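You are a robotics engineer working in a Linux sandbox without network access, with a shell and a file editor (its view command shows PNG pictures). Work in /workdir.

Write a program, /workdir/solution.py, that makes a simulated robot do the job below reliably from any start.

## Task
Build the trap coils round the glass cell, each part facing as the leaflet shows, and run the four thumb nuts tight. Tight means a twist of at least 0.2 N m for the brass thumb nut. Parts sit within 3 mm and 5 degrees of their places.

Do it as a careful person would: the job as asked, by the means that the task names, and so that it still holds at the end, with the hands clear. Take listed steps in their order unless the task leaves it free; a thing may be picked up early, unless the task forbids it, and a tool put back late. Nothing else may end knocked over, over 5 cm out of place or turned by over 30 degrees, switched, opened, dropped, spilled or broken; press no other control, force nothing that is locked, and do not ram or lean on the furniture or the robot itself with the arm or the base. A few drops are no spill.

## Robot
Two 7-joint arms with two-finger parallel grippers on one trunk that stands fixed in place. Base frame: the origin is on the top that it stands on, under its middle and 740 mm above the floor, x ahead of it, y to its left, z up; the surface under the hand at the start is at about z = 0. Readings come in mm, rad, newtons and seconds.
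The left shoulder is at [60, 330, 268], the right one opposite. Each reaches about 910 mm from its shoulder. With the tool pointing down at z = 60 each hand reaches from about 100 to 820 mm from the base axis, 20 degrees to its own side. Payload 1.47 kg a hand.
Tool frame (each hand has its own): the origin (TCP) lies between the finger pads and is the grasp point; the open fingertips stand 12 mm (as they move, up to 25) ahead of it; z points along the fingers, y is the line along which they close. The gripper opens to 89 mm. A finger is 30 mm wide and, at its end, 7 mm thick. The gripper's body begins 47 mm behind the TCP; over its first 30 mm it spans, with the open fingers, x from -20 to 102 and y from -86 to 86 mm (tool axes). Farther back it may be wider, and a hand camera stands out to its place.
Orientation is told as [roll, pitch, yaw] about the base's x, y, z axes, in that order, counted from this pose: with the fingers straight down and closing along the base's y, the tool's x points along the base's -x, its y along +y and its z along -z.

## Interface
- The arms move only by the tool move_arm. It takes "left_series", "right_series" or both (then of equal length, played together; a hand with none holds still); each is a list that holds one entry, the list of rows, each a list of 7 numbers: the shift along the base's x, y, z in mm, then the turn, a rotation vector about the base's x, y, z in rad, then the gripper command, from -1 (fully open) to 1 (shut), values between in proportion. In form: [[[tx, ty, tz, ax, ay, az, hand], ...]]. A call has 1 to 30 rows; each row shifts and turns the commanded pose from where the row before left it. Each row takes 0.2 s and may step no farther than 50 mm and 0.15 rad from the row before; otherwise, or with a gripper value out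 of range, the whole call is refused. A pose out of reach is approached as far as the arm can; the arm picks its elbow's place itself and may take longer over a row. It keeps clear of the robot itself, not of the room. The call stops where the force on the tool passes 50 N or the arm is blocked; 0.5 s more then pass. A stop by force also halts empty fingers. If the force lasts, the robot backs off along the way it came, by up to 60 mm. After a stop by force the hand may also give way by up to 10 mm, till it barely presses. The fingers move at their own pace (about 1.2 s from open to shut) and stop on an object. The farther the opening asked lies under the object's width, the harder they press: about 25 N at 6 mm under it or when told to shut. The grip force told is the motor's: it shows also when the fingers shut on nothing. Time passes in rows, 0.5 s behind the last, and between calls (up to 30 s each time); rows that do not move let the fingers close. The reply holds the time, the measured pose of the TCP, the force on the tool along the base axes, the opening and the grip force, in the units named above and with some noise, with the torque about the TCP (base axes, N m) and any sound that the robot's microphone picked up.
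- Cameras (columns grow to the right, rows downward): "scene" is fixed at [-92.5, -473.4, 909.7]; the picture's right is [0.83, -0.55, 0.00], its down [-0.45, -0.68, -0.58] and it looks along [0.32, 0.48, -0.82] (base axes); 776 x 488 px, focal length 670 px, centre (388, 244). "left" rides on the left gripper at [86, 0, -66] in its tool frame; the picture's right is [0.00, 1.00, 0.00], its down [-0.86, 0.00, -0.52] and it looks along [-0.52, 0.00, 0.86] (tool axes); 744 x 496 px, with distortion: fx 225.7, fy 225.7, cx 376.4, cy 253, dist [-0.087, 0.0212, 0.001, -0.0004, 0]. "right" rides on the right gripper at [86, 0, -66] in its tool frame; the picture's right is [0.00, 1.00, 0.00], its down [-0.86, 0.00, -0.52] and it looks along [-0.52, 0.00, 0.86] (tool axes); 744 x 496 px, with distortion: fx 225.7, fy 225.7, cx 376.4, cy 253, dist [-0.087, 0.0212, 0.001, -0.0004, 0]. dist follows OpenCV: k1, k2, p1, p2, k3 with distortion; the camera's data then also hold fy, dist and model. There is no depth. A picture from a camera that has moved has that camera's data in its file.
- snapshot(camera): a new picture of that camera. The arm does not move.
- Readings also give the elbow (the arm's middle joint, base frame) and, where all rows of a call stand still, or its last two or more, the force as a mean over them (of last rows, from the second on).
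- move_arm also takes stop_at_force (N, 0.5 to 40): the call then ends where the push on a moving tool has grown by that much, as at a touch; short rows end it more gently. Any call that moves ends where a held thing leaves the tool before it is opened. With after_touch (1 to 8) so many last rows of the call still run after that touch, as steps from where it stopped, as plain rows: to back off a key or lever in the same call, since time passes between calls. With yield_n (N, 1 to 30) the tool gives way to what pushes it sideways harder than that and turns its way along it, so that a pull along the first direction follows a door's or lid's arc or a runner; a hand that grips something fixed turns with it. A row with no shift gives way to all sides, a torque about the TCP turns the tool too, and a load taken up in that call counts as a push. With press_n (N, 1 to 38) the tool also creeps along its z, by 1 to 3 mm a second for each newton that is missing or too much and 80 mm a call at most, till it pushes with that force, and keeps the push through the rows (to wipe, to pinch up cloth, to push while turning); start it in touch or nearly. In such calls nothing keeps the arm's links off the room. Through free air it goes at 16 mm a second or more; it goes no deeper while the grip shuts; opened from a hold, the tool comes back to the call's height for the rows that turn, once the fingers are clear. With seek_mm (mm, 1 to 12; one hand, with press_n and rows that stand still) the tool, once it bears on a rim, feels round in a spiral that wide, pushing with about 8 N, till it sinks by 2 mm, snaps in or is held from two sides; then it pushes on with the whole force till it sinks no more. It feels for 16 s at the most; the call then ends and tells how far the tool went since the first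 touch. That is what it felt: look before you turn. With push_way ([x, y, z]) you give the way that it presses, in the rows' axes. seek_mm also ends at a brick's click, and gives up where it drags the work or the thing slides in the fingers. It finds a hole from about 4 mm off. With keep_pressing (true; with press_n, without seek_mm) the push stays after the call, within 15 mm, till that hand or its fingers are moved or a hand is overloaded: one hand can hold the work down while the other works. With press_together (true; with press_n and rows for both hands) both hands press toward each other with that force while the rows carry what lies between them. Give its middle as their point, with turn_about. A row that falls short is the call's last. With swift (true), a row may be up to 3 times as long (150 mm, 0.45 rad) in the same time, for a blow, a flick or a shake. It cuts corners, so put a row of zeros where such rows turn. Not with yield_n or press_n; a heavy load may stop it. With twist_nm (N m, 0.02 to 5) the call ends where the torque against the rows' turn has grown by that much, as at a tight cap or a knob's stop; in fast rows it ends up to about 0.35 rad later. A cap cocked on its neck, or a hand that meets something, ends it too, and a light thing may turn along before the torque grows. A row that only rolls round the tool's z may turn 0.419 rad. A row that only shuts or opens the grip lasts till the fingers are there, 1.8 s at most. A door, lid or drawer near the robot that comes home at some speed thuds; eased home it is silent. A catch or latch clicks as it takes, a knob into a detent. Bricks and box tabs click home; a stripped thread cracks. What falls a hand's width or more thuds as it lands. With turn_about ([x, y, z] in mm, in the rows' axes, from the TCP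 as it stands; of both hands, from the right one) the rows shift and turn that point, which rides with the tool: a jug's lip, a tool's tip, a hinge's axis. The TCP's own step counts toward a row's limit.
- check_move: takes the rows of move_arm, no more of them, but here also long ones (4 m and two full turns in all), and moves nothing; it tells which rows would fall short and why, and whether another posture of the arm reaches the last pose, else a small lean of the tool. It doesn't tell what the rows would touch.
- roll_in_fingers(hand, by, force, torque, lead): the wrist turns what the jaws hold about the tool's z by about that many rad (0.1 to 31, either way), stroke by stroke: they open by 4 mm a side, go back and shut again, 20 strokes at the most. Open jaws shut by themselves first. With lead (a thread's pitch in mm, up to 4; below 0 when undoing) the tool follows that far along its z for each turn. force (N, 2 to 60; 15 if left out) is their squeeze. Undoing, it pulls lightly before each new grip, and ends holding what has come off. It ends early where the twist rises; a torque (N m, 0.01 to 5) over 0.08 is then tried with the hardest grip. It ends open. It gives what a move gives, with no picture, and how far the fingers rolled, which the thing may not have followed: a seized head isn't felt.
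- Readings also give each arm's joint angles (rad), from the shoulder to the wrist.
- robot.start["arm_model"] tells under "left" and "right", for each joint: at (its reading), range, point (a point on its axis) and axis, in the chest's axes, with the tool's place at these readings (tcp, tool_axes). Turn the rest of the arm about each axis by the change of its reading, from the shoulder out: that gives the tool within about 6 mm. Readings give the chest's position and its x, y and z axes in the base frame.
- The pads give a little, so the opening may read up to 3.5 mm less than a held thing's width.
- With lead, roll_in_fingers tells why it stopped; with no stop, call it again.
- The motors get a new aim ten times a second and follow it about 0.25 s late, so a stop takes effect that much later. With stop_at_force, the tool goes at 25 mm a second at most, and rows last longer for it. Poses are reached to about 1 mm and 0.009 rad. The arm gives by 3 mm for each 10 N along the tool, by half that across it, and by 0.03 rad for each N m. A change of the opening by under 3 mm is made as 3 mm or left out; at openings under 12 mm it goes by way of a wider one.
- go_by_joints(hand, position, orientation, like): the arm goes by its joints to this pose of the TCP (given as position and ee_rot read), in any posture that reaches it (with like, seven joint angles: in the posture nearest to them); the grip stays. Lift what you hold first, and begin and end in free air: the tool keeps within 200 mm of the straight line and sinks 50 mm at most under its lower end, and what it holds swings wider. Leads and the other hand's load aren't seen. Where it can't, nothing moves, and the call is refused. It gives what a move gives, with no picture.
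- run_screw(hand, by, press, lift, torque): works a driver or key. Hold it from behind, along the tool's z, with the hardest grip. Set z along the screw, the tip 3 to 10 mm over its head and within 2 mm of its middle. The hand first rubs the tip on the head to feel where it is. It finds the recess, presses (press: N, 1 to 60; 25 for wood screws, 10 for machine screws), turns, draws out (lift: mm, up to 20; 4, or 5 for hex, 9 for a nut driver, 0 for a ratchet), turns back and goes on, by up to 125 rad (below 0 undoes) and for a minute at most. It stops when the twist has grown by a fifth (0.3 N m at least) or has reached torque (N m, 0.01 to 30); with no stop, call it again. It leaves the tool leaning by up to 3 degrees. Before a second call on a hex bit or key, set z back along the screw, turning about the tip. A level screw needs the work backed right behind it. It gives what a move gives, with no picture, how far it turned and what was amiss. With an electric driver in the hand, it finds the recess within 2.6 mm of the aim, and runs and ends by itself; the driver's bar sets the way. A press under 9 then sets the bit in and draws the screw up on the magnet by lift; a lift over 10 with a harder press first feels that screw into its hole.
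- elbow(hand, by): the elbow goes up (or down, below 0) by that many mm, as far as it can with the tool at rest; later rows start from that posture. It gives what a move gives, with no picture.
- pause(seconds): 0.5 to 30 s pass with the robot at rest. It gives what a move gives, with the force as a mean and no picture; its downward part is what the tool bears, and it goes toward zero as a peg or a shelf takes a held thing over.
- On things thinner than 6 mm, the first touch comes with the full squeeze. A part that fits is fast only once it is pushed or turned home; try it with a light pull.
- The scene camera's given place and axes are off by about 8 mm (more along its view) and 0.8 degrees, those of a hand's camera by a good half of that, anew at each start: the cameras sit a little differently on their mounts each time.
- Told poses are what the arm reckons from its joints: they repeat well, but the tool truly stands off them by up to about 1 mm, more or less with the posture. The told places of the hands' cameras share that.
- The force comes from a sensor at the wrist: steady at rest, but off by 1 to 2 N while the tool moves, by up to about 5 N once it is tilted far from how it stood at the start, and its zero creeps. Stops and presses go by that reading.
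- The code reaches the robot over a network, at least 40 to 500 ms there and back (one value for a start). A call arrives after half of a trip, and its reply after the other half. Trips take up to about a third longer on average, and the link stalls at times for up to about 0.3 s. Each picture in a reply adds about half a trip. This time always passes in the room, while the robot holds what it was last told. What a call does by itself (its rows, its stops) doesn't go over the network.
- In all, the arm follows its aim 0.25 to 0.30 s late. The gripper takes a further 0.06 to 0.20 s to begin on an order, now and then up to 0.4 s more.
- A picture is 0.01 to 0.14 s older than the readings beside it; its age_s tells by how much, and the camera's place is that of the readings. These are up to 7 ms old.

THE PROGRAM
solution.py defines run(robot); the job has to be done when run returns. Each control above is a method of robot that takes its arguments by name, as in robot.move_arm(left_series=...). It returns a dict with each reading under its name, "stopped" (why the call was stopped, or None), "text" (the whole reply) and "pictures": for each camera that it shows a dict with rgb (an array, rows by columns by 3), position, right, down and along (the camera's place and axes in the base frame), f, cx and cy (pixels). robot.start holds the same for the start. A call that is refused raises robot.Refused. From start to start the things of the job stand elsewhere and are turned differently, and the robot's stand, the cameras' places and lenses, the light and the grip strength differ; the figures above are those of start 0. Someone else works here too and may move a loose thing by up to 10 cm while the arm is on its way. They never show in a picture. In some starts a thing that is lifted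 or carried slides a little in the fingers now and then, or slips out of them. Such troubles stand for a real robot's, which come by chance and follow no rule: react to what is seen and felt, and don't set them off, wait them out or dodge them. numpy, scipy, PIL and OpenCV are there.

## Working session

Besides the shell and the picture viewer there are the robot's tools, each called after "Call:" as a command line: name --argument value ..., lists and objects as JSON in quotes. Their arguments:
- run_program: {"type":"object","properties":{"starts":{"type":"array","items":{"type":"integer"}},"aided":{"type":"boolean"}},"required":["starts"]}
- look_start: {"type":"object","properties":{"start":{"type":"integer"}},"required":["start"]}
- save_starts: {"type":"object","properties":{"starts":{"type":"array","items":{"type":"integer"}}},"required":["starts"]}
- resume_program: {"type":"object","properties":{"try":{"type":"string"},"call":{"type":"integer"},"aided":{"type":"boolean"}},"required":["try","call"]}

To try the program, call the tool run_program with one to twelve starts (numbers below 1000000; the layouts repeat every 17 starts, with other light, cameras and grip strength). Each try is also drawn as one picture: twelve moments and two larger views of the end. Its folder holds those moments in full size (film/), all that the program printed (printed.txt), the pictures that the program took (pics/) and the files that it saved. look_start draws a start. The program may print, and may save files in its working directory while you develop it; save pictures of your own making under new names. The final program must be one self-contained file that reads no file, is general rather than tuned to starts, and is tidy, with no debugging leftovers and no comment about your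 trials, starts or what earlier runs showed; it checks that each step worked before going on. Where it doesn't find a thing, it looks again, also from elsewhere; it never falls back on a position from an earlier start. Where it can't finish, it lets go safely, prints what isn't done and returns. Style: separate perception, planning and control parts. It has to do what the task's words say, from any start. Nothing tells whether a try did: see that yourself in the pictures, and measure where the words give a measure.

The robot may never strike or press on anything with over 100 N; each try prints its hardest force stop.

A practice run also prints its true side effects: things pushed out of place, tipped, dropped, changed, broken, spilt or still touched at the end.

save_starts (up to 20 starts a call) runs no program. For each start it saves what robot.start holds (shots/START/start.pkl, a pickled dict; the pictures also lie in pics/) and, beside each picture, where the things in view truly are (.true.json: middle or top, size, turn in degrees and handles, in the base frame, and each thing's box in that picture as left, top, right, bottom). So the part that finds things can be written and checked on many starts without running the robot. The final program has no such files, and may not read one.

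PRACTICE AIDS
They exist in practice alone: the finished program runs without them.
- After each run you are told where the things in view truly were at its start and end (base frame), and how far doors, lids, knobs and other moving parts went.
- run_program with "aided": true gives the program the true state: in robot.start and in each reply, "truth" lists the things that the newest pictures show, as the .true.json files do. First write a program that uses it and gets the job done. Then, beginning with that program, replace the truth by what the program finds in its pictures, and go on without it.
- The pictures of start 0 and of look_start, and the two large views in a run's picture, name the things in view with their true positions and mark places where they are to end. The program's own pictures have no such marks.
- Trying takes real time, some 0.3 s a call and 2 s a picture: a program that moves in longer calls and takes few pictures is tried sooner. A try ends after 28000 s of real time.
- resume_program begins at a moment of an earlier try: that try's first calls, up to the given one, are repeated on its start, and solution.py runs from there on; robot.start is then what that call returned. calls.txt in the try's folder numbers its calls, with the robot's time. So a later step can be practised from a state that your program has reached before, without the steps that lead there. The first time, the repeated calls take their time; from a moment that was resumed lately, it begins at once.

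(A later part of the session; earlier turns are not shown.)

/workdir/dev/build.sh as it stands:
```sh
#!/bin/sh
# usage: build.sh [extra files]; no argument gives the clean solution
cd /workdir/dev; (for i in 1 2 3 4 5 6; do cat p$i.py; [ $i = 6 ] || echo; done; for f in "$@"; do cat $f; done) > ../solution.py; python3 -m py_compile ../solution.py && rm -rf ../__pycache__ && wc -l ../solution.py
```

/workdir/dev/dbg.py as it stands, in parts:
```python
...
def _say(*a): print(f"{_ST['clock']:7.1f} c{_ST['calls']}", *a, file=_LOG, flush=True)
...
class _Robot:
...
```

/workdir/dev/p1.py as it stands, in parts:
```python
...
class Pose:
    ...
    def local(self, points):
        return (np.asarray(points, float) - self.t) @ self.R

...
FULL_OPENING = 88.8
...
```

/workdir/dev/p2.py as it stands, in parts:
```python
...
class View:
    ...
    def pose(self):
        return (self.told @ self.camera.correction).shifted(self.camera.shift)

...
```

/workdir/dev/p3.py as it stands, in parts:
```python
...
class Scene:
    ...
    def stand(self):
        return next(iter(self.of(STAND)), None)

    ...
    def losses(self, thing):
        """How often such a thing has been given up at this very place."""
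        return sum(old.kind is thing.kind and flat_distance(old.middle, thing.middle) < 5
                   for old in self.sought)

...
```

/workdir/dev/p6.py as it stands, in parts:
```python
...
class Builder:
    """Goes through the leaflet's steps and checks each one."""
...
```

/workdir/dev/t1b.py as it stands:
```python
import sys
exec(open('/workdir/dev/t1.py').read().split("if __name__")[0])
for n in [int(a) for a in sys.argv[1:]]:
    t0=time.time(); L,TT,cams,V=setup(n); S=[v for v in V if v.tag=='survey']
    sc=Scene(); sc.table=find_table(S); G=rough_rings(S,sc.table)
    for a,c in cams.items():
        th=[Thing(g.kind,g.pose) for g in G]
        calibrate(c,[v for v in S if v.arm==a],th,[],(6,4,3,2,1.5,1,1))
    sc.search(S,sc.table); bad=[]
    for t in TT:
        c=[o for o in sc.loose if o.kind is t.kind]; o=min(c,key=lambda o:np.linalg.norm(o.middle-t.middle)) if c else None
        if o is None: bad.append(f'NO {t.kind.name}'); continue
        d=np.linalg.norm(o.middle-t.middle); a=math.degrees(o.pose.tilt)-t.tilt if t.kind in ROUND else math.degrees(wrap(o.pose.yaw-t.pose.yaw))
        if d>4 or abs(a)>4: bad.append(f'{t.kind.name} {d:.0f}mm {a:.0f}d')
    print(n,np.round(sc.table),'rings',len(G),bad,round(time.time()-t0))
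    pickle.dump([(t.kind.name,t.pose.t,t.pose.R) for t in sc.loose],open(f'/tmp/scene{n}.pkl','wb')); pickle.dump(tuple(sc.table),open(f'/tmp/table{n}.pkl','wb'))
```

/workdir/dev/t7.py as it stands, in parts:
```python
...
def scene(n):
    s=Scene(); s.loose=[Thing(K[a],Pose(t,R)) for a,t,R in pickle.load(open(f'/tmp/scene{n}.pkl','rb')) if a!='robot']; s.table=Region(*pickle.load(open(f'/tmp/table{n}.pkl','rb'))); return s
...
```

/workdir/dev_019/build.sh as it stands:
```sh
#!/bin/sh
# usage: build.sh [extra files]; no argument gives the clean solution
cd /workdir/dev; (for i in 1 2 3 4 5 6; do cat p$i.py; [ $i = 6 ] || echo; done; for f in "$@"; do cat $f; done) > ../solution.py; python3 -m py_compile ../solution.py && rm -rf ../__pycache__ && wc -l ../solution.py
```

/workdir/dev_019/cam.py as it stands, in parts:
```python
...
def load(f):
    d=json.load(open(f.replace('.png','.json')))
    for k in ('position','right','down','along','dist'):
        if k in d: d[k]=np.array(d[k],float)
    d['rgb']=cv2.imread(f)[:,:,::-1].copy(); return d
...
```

```bash
cd /workdir; cat > dev/quick.py <<'E'

# ---- development only: leave out the slow screwing
Builder.run_down = lambda self, hand, foot, grip: (38.0, True)
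Builder.tighten = lambda self, nut: True
E
cat > dev/drop.py <<'E'

# ---- development only: lets carried parts fall, to exercise the recovery
_rng = np.random.default_rng(); _DROP = {'rows': None, 'n': 0}
_close_on = Builder.close_on
def _close(self, hand, thing, pick):
    _close_on(self, hand, thing, pick)
    p = DROP_CHANCE.get(thing.kind.name, 0.25) * (0.3 if self.scene.losses(thing) or _DROP.get('last') == len(self.scene.mounted) else 1)
    _DROP['rows'] = int(_rng.integers(4, 30)) if _rng.random() < p else None
    if _DROP['rows']: _DROP['last'] = len(self.scene.mounted)
Builder.close_on = _close
DROP_CHANCE = {'glass cell': 0.3, 'red coil': 0.4, 'blue coil': 0.4}
_getattr = _Robot.__getattr__
def _dropping(s, n):
    call = _getattr(s, n)
    if n != 'move_arm': return call
    def move(**k):
        key = next(x for x in k if x.endswith('series')); rows = k[key][0]; hand = next(h for h in _ST['b'].hands if key.startswith(h.name))
        if _DROP['rows'] is None or hand.load is None or 'stop_at_force' in k:
            if 'stop_at_force' in k and hand.load is not None: _DROP['rows'] = None
            return call(**k)
        if len(rows) < _DROP['rows']:
            _DROP['rows'] -= len(rows); return call(**k)
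        rows = rows[:_DROP['rows']]; _DROP['rows'] = None
        call(**{key: [rows]}); call(**{key: [[[0] * 6 + [1 - 2 * (hand.jaws.opening + 6) / FULL_OPENING]]]})
        rep = dict(call(**{key: [[[0] * 6 + [1]]]})); rep['stopped'] = 'dropped on purpose'
        _say('DROPPED', hand.load.kind.name, rep[hand.name + '_position'], 'S', _ST['b'].scene.stand.pose.local(rep[hand.name + '_position']))
        return rep
    return move
_Robot.__getattr__ = _dropping
E
sh dev/build.sh dbg.py quick.py
```

```text
2249 ../solution.py
```

Call:
run_program --starts '[34,39,40,44,46,48,49,50]' --aided true

```text
start 34: the program ran to its end; ended at 1066 s after 689 calls; force stops 0; side effects: none; picture: runs/020_start34/film.png
truly, at the start (base frame, mm): coil stand middle [380.0, 109.0, 57.0], turned -9.0 degrees; copper cooling plate middle [80.0, 182.0, 4.0], turned 101.0 degrees; red coil middle [269.0, -69.0, 10.0], turned -95.0 degrees; glass vacuum cell middle [218.0, 98.0, 22.0], turned 24.0 degrees; blue coil middle [401.0, -70.0, 10.0], turned 3.0 degrees; copper cooling plate middle [363.0, 339.0, 4.0], turned 67.0 degrees; black spacer middle [103.0, -45.0, 29.0], turned 155.0 degrees; black spacer middle [397.0, -159.0, 29.0], turned -152.0 degrees; black spacer middle [400.0, -335.0, 7.0], turned 179.0 degrees; black spacer middle [305.0, -331.0, 29.0], turned -25.0 degrees; brass thumb nut middle [134.0, -88.0, 8.0], turned 5.0 degrees; brass thumb nut middle [290.0, -164.0, 8.0], turned 22.0 degrees; brass thumb nut middle [235.0, -305.0, 11.0], turned -122.0 degrees; brass thumb nut middle [374.0, -233.0, 16.0], turned -155.0 degrees; coil leaflet middle [605.0, 113.0, 133.0], turned -88.0 degrees; peg board middle [340.0, -245.0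, 12.0], turned -90.0 degrees
truly, at the end (base frame, mm): coil stand middle [380.0, 109.0, 57.0], turned -9.0 degrees; copper cooling plate middle [370.0, 89.0, 101.0], turned -9.0 degrees; red coil middle [382.0, 87.0, 39.0], turned -10.0 degrees; glass vacuum cell middle [383.0, 127.0, 70.0], turned -9.0 degrees; blue coil middle [382.0, 87.0, 88.0], turned -9.0 degrees; copper cooling plate middle [371.0, 89.0, 25.0], turned -10.0 degrees; black spacer middle [331.0, 55.0, 63.0], turned -168.0 degrees; black spacer middle [344.0, 134.0, 63.0], turned 169.0 degrees; black spacer middle [423.0, 121.0, 63.0], turned -77.0 degrees; black spacer middle [410.0, 42.0, 63.0], turned -48.0 degrees; brass thumb nut middle [410.0, 42.0, 118.0], turned 36.0 degrees; brass thumb nut middle [331.0, 55.0, 118.0], turned 69.0 degrees; brass thumb nut middle [423.0, 121.0, 118.0], turned 126.0 degrees; brass thumb nut middle [344.0, 134.0, 118.0], turned -149.0 degrees; splitter cube middle [239.0, -832.0, 45.0], turned -90.0 degrees; mirror mount middle [171.0, -832.0, 49.0], turned -90.0 degrees
668 Blue coil: the fingers didn't close on it.
1061 The trap coils are built and the four thumb nuts are tight.

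start 39: the program ran to its end; ended at 1119 s after 716 calls; force stops 0; side effects: none; picture: runs/020_start39/film.png
truly, at the start (base frame, mm): coil stand middle [321.0, -72.0, 57.0], turned -174.0 degrees; copper cooling plate middle [142.0, -18.0, 4.0], turned 58.0 degrees; red coil middle [292.0, -291.0, 10.0], turned -89.0 degrees; glass vacuum cell middle [430.0, 190.0, 22.0], turned 35.0 degrees; blue coil middle [435.0, -275.0, 10.0], turned -63.0 degrees; copper cooling plate middle [313.0, 130.0, 4.0], turned -90.0 degrees; black spacer middle [502.0, -375.0, 29.0], turned 147.0 degrees; black spacer middle [167.0, -492.0, 29.0], turned 139.0 degrees; black spacer middle [245.0, -491.0, 37.0], turned -11.0 degrees; black spacer middle [178.0, -237.0, 29.0], turned 103.0 degrees; brass thumb nut middle [378.0, -528.0, 8.0], turned -85.0 degrees; brass thumb nut middle [136.0, -432.0, 8.0], turned 48.0 degrees; brass thumb nut middle [399.0, -382.0, 9.0], turned -97.0 degrees; brass thumb nut middle [552.0, -420.0, 8.0], turned -157.0 degrees; coil leaflet middle [619.0, -110.0, 133.0], turned -90.0 degrees; peg board middle [340.0, -445.0, 12.0], turned -90.0 degrees
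truly, at the end (base frame, mm): coil stand middle [321.0, -72.0, 57.0], turned -174.0 degrees; copper cooling plate middle [325.0, -51.0, 101.0], turned -174.0 degrees; red coil middle [315.0, -51.0, 39.0], turned -174.0 degrees; glass vacuum cell middle [322.0, -90.0, 70.0], turned -173.0 degrees; blue coil middle [314.0, -52.0, 88.0], turned -174.0 degrees; copper cooling plate middle [325.0, -51.0, 25.0], turned -174.0 degrees; black spacer middle [362.0, -88.0, 63.0], turned 170.0 degrees; black spacer middle [283.0, -95.0, 63.0], turned -61.0 degrees; black spacer middle [275.0, -16.0, 63.0], turned 25.0 degrees; black spacer middle [354.0, -8.0, 63.0], turned 111.0 degrees; brass thumb nut middle [274.0, -16.0, 118.0], turned 58.0 degrees; brass thumb nut middle [354.0, -7.0, 118.0], turned 156.0 degrees; brass thumb nut middle [362.0, -87.0, 118.0], turned -40.0 degrees; brass thumb nut middle [283.0, -95.0, 118.0], turned 70.0 degrees; peg board middle [340.0, -445.0, 12.0], turned -90.0 degrees; scrap tray middle [275.0, 820.0, 13.0], turned -90.0 degrees
421 Spacer: it slipped out of the fingers.
764 Thumb nut: it slipped out of the fingers.
1051 Thumb nut: it slipped out of the fingers.
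1115 The trap coils are built and the four thumb nuts are tight.

start 40: the program ran to its end; ended at 1143 s after 619 calls; force stops 0; side effects: none; picture: runs/020_start40/film.png
truly, at the start (base frame, mm): coil stand middle [333.0, 114.0, 57.0], turned -85.0 degrees; copper cooling plate middle [239.0, 319.0, 4.0], turned -53.0 degrees; red coil middle [219.0, -85.0, 10.0], turned 11.0 degrees; glass vacuum cell middle [369.0, 473.0, 22.0], turned 87.0 degrees; blue coil middle [368.0, -65.0, 10.0], turned -88.0 degrees; copper cooling plate middle [418.0, 300.0, 4.0], turned 33.0 degrees; black spacer middle [514.0, -201.0, 29.0], turned 21.0 degrees; black spacer middle [120.0, -159.0, 29.0], turned -179.0 degrees; black spacer middle [382.0, -162.0, 29.0], turned 142.0 degrees; black spacer middle [477.0, 59.0, 29.0], turned -10.0 degrees; brass thumb nut middle [453.0, -243.0, 11.0], turned -33.0 degrees; brass thumb nut middle [170.0, 134.0, 8.0], turned -129.0 degrees; brass thumb nut middle [195.0, -290.0, 8.0], turned 28.0 degrees; brass thumb nut middle [443.0, -166.0, 8.0], turned 136.0 degrees; coil leaflet middle [619.0, 90.0, 133.0], turned -90.0 degrees; peg board middle [340.0, -245.0, 12.0], turned -90.0 degrees
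truly, at the end (base frame, mm): coil stand middle [333.0, 114.0, 57.0], turned -85.0 degrees; copper cooling plate middle [312.0, 118.0, 101.0], turned -86.0 degrees; red coil middle [312.0, 108.0, 39.0], turned -85.0 degrees; glass vacuum cell middle [351.0, 115.0, 70.0], turned -85.0 degrees; blue coil middle [313.0, 107.0, 88.0], turned -86.0 degrees; copper cooling plate middle [311.0, 118.0, 25.0], turned -85.0 degrees; black spacer middle [276.0, 69.0, 63.0], turned 71.0 degrees; black spacer middle [356.0, 75.0, 63.0], turned -159.0 degrees; black spacer middle [269.0, 149.0, 63.0], turned -138.0 degrees; black spacer middle [349.0, 155.0, 63.0], turned 39.0 degrees; brass thumb nut middle [355.0, 75.0, 118.0], turned 10.0 degrees; brass thumb nut middle [275.0, 69.0, 118.0], turned -138.0 degrees; brass thumb nut middle [269.0, 148.0, 118.0], turned 78.0 degrees; brass thumb nut middle [349.0, 155.0, 118.0], turned 126.0 degrees; splitter cube middle [239.0, -832.0, 45.0], turned -90.0 degrees; mirror mount middle [171.0, -832.0, 49.0], turned -90.0 degrees
581 Spacer: it is out of reach.
1138 The trap coils are built and the four thumb nuts are tight.

start 44: the program ran to its end; ended at 703 s after 350 calls; force stops 0; side effects: none; picture: runs/020_start44/film.png
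truly, at the start (base frame, mm): coil stand middle [345.0, -18.0, 57.0], turned -106.0 degrees; copper cooling plate middle [279.0, 200.0, 4.0], turned -2.0 degrees; red coil middle [274.0, -211.0, 10.0], turned -102.0 degrees; glass vacuum cell middle [120.0, 74.0, 22.0], turned -1.0 degrees; blue coil middle [419.0, -188.0, 10.0], turned -88.0 degrees; copper cooling plate middle [435.0, 214.0, 4.0], turned -75.0 degrees; black spacer middle [433.0, -341.0, 37.0], turned 75.0 degrees; black spacer middle [132.0, -405.0, 29.0], turned 54.0 degrees; black spacer middle [464.0, -459.0, 29.0], turned 46.0 degrees; black spacer middle [59.0, -110.0, 29.0], turned -52.0 degrees; brass thumb nut middle [327.0, -502.0, 8.0], turned 168.0 degrees; brass thumb nut middle [597.0, -278.0, 8.0], turned -6.0 degrees; brass thumb nut middle [496.0, -364.0, 8.0], turned -100.0 degrees; brass thumb nut middle [410.0, -461.0, 8.0], turned 106.0 degrees; coil leaflet middle [619.0, -10.0, 133.0], turned -90.0 degrees; peg board middle [340.0, -345.0, 12.0], turned -90.0 degrees
truly, at the end (base frame, mm): coil stand middle [346.0, -18.0, 57.0], turned -106.0 degrees; copper cooling plate middle [295.0, 211.0, 4.0], turned -30.0 degrees; red coil middle [274.0, -211.0, 10.0], turned -102.0 degrees; glass vacuum cell middle [120.0, 74.0, 22.0], turned -1.0 degrees; blue coil middle [419.0, -188.0, 10.0], turned -88.0 degrees; copper cooling plate middle [347.0, 21.0, 65.0], turned -99.0 degrees; black spacer middle [433.0, -341.0, 37.0], turned 75.0 degrees; black spacer middle [132.0, -405.0, 29.0], turned 54.0 degrees; black spacer middle [464.0, -459.0, 29.0], turned 46.0 degrees; black spacer middle [59.0, -110.0, 29.0], turned -52.0 degrees; brass thumb nut middle [327.0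, -502.0, 8.0], turned 168.0 degrees; brass thumb nut middle [597.0, -278.0, 8.0], turned -6.0 degrees; brass thumb nut middle [496.0, -364.0, 8.0], turned -100.0 degrees; brass thumb nut middle [410.0, -461.0, 8.0], turned 106.0 degrees; peg board middle [340.0, -345.0, 12.0], turned -90.0 degrees
153 Copper plate: the fingers didn't close on it.
196 Copper plate: it slipped out of the fingers.
246 Copper plate: it slipped out of the fingers.
409 Copper plate: it slipped out of the fingers.
699 Not finished, since all attempts with a copper plate failed. Not done: mounting a copper plate, mounting a red coil, mounting a glass cell, mounting a spacer, mounting a spacer, mounting a spacer, mounting a spacer, mounting a blue coil, mounting a copper plate, mounting a thumb nut, mounting a thumb nut, mounting a thumb nut, mounting a thumb nut, making sure that 4 of the nuts are tight.

start 46: the program ran to its end; ended at 2347 s after 1829 calls; force stops 0; side effects: none; picture: runs/020_start46/film.png
truly, at the start (base frame, mm): coil stand middle [362.0, 108.0, 57.0], turned -178.0 degrees; copper cooling plate middle [157.0, 195.0, 4.0], turned -89.0 degrees; red coil middle [240.0, -71.0, 10.0], turned 91.0 degrees; glass vacuum cell middle [202.0, 404.0, 22.0], turned 20.0 degrees; blue coil middle [187.0, 54.0, 10.0], turned 6.0 degrees; copper cooling plate middle [406.0, 423.0, 4.0], turned 119.0 degrees; black spacer middle [345.0, -328.0, 29.0], turned -148.0 degrees; black spacer middle [459.0, -355.0, 29.0], turned 35.0 degrees; black spacer middle [376.0, -37.0, 29.0], turned 102.0 degrees; black spacer middle [218.0, -302.0, 29.0], turned -128.0 degrees; brass thumb nut middle [562.0, -217.0, 8.0], turned -3.0 degrees; brass thumb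 nut middle [309.0, -380.0, 8.0], turned 150.0 degrees; brass thumb nut middle [293.0, -162.0, 11.0], turned 145.0 degrees; brass thumb nut middle [344.0, -174.0, 16.0], turned 92.0 degrees; peg board middle [372.0, -217.0, 12.0], turned -87.0 degrees; coil leaflet middle [614.0, 50.0, 133.0], turned -90.0 degrees
truly, at the end (base frame, mm): coil stand middle [362.0, 108.0, 57.0], turned -177.0 degrees; copper cooling plate middle [368.0, 128.0, 101.0], turned -178.0 degrees; red coil middle [358.0, 128.0, 39.0], turned -178.0 degrees; glass vacuum cell middle [363.0, 90.0, 70.0], turned -177.0 degrees; blue coil middle [358.0, 129.0, 88.0], turned -178.0 degrees; copper cooling plate middle [368.0, 129.0, 25.0], turned -178.0 degrees; black spacer middle [403.0, 91.0, 63.0], turned -149.0 degrees; black spacer middle [400.0, 171.0, 63.0], turned 67.0 degrees; black spacer middle [319.0, 167.0, 63.0], turned 128.0 degrees; black spacer middle [324.0, 88.0, 63.0], turned -141.0 degrees; brass thumb nut middle [320.0, 167.0, 118.0], turned -133.0 degrees; brass thumb nut middle [403.0, 91.0, 118.0], turned 120.0 degrees; splitter cube middle [239.0, -832.0, 45.0], turned -90.0 degrees; mirror mount middle [171.0, -832.0, 49.0], turned -90.0 degrees; peg board middle [372.0, -217.0, 12.0], turned -87.0 degrees; orange photodiode middle [87.0, -832.0, 56.0], turned -90.0 degrees
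887 Blue coil: it doesn't go on.
1285 Thumb nut: it is not on its seat.
1662 Thumb nut: it has shifted in the fingers.
1843 Thumb nut: it doesn't go on.
1873 Thumb nut: it slipped out of the fingers.
1922 Thumb nut: it slipped out of the fingers.
2122 Thumb nut: it doesn't go on.
2152 Thumb nut: it slipped out of the fingers.
2212 Thumb nut: it doesn't go on.
2313 Thumb nut: it is not on its seat.
2342 Thumb nut: it slipped out of the fingers.
2342 Not finished, since all attempts with a thumb nut failed. Not done: mounting a thumb nut, mounting a thumb nut, making sure that 4 of the nuts are tight.

start 48: the program ran to its end; ended at 950 s after 585 calls; force stops 0; side effects: none; picture: runs/020_start48/film.png
truly, at the start (base frame, mm): coil stand middle [345.0, -91.0, 57.0], turned -179.0 degrees; copper cooling plate middle [142.0, 69.0, 4.0], turned 85.0 degrees; red coil middle [287.0, -310.0, 10.0], turned -85.0 degrees; glass vacuum cell middle [373.0, 268.0, 22.0], turned 26.0 degrees; blue coil middle [421.0, -321.0, 10.0], turned 179.0 degrees; copper cooling plate middle [425.0, 80.0, 4.0], turned -90.0 degrees; black spacer middle [462.0, -419.0, 29.0], turned 173.0 degrees; black spacer middle [224.0, -471.0, 37.0], turned 16.0 degrees; black spacer middle [364.0, -431.0, 37.0], turned -170.0 degrees; brass thumb nut middle [519.0, -500.0, 8.0], turned -118.0 degrees; brass thumb nut middle [423.0, -229.0, 8.0], turned -136.0 degrees; brass thumb nut middle [124.0, -435.0, 8.0], turned -156.0 degrees; coil leaflet middle [596.0, -95.0, 133.0], turned -92.0 degrees; peg board middle [312.0, -440.0, 12.0], turned -91.0 degrees
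truly, at the end (base frame, mm): coil stand middle [345.0, -91.0, 57.0], turned -179.0 degrees; copper cooling plate middle [351.0, -70.0, 101.0], turned -178.0 degrees; red coil middle [340.0, -71.0, 39.0], turned -179.0 degrees; glass vacuum cell middle [345.0, -109.0, 70.0], turned -178.0 degrees; blue coil middle [340.0, -70.0, 88.0], turned -178.0 degrees; copper cooling plate middle [350.0, -70.0, 25.0], turned -178.0 degrees; black spacer middle [306.0, -111.0, 63.0], turned 101.0 degrees; black spacer middle [383.0, -29.0, 63.0], turned 110.0 degrees; black spacer middle [386.0, -109.0, 63.0], turned -140.0 degrees; brass thumb nut middle [303.0, -31.0, 118.0], turned -58.0 degrees; brass thumb nut middle [385.0, -109.0, 118.0], turned -149.0 degrees; brass thumb nut middle [383.0, -29.0, 118.0], turned 19.0 degrees; brass thumb nut middle [305.0, -111.0, 118.0], turned -54.0 degrees; peg board middle [312.0, -440.0, 12.0], turned -91.0 degrees; scrap tray middle [275.0, 820.0, 13.0], turned -90.0 degrees
199 Red coil: the fingers didn't close on it.
654 Copper plate: it slipped out of the fingers.
946 The trap coils are built and the four thumb nuts are tight.

start 49: the program ran to its end; ended at 2660 s after 1492 calls; force stops 0; side effects: none; picture: runs/020_start49/film.png
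truly, at the start (base frame, mm): coil stand middle [217.0, 194.0, 57.0], turned 1.0 degrees; copper cooling plate middle [272.0, 404.0, 4.0], turned -38.0 degrees; red coil middle [286.0, 8.0, 10.0], turned -82.0 degrees; glass vacuum cell middle [232.0, 567.0, 22.0], turned 117.0 degrees; blue coil middle [428.0, -7.0, 10.0], turned -107.0 degrees; copper cooling plate middle [417.0, 343.0, 4.0], turned -85.0 degrees; black spacer middle [366.0, -171.0, 37.0], turned 178.0 degrees; black spacer middle [471.0, -97.0, 29.0], turned 2.0 degrees; black spacer middle [389.0, -278.0, 29.0], turned 14.0 degrees; brass thumb nut middle [625.0, -130.0, 8.0], turned -5.0 degrees; brass thumb nut middle [170.0, -130.0, 8.0], turned -65.0 degrees; brass thumb nut middle [511.0, -186.0, 8.0], turned -35.0 degrees; peg board middle [340.0, -145.0, 12.0], turned -90.0 degrees; coil leaflet middle [619.0, 190.0, 133.0], turned -90.0 degrees
truly, at the end (base frame, mm): coil stand middle [217.0, 194.0, 57.0], turned 1.0 degrees; copper cooling plate middle [211.0, 173.0, 101.0], turned 0.0 degrees; red coil middle [222.0, 173.0, 39.0], turned 1.0 degrees; glass vacuum cell middle [217.0, 212.0, 70.0], turned 1.0 degrees; blue coil middle [221.0, 173.0, 88.0], turned 0.0 degrees; copper cooling plate middle [211.0, 173.0, 25.0], turned 1.0 degrees; black spacer middle [177.0, 212.0, 63.0], turned -21.0 degrees; black spacer middle [177.0, 133.0, 63.0], turned -38.0 degrees; black spacer middle [257.0, 134.0, 63.0], turned 111.0 degrees; black spacer middle [256.0, 214.0, 63.0], turned 155.0 degrees; brass thumb nut middle [178.0, 132.0, 118.0], turned 159.0 degrees; brass thumb nut middle [185.0, -126.0, 13.0], turned -75.0 degrees; brass thumb nut middle [257.0, 133.0, 118.0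], turned -32.0 degrees; brass thumb nut middle [176.0, 213.0, 118.0], turned -30.0 degrees; splitter cube middle [239.0, -732.0, 45.0], turned -90.0 degrees; mirror mount middle [171.0, -732.0, 49.0], turned -90.0 degrees
357 Red coil: it slipped out of the fingers.
677 Spacer: it slipped out of the fingers.
1418 Thumb nut: it slipped out of the fingers.
1546 Thumb nut: it slipped out of the fingers.
1867 One view is left out: the right hand was stopped on its way.
1867 Thumb nut: it is not on its seat.
2183 Thumb nut: it doesn't sit right.
2203 Thumb nut: it is caught on the stand.
2255 Thumb nut: it is caught on the stand.
2320 Thumb nut: it is caught on the stand.
2369 Thumb nut: it is caught on the stand.
2621 Thumb nut: it slipped out of the fingers.
2639 Thumb nut: there is no way to take it.
2639 Thumb nut: there is no way to take it.
2639 Thumb nut: there is no way to take it.
2639 Thumb nut: there is no way to take it.
2639 Thumb nut: there is no way to take it.
2639 Not finished, since all attempts with a thumb nut failed. Not done: mounting a thumb nut, mounting a thumb nut, making sure that 4 of the nuts are tight.

start 50: the program ran to its end; ended at 1357 s after 664 calls; force stops 0; side effects: none; picture: runs/020_start50/film.png
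truly, at the start (base frame, mm): coil stand middle [252.0, 36.0, 57.0], turned -94.0 degrees; copper cooling plate middle [285.0, 263.0, 4.0], turned -174.0 degrees; red coil middle [171.0, -129.0, 10.0], turned -89.0 degrees; glass vacuum cell middle [387.0, 42.0, 22.0], turned 178.0 degrees; blue coil middle [317.0, -147.0, 10.0], turned 93.0 degrees; copper cooling plate middle [428.0, 340.0, 4.0], turned -79.0 degrees; black spacer middle [438.0, -332.0, 29.0], turned -35.0 degrees; black spacer middle [-10.0, -237.0, 29.0], turned -29.0 degrees; black spacer middle [274.0, -232.0, 29.0], turned -33.0 degrees; black spacer middle [66.0, -143.0, 29.0], turned -87.0 degrees; brass thumb nut middle [120.0, 59.0, 8.0], turned 152.0 degrees; brass thumb nut middle [5.0, -189.0, 8.0], turned 110.0 degrees; brass thumb nut middle [358.0, -329.0, 8.0], turned -138.0 degrees; brass thumb nut middle [278.0, -388.0, 16.0], turned 69.0 degrees; coil leaflet middle [519.0, 40.0, 133.0], turned -90.0 degrees; peg board middle [236.0, -338.0, 12.0], turned -90.0 degrees
truly, at the end (base frame, mm): coil stand middle [252.0, 36.0, 57.0], turned -94.0 degrees; copper cooling plate middle [232.0, 44.0, 101.0], turned -94.0 degrees; red coil middle [231.0, 33.0, 39.0], turned -94.0 degrees; glass vacuum cell middle [270.0, 35.0, 70.0], turned -94.0 degrees; blue coil middle [230.0, 34.0, 88.0], turned -94.0 degrees; copper cooling plate middle [231.0, 44.0, 25.0], turned -94.0 degrees; black spacer middle [188.0, 1.0, 63.0], turned 37.0 degrees; black spacer middle [268.0, -5.0, 63.0], turned 48.0 degrees; black spacer middle [274.0, 76.0, 63.0], turned 19.0 degrees; black spacer middle [193.0, 81.0, 63.0], turned -31.0 degrees; brass thumb nut middle [273.0, 75.0, 118.0],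 turned 73.0 degrees; brass thumb nut middle [268.0, -5.0, 118.0], turned 73.0 degrees; brass thumb nut middle [194.0, 80.0, 118.0], turned -64.0 degrees; brass thumb nut middle [188.0, 1.0, 118.0], turned -173.0 degrees; peg board middle [236.0, -338.0, 12.0], turned -90.0 degrees
404 Spacer: it is out of reach.
541 Spacer: there is no way to take it.
683 Spacer: there is no way to take it.
770 Spacer: things are no longer where they were.
921 Blue coil: it slipped out of the fingers.
925 One view is left out: the right hand was stopped on its way.
958 Blue coil: the fingers didn't close on it.
964 One view is left out: the right hand was stopped on its way.
1048 Copper plate: it slipped out of the fingers.
1351 The trap coils are built and the four thumb nuts are tight.
```

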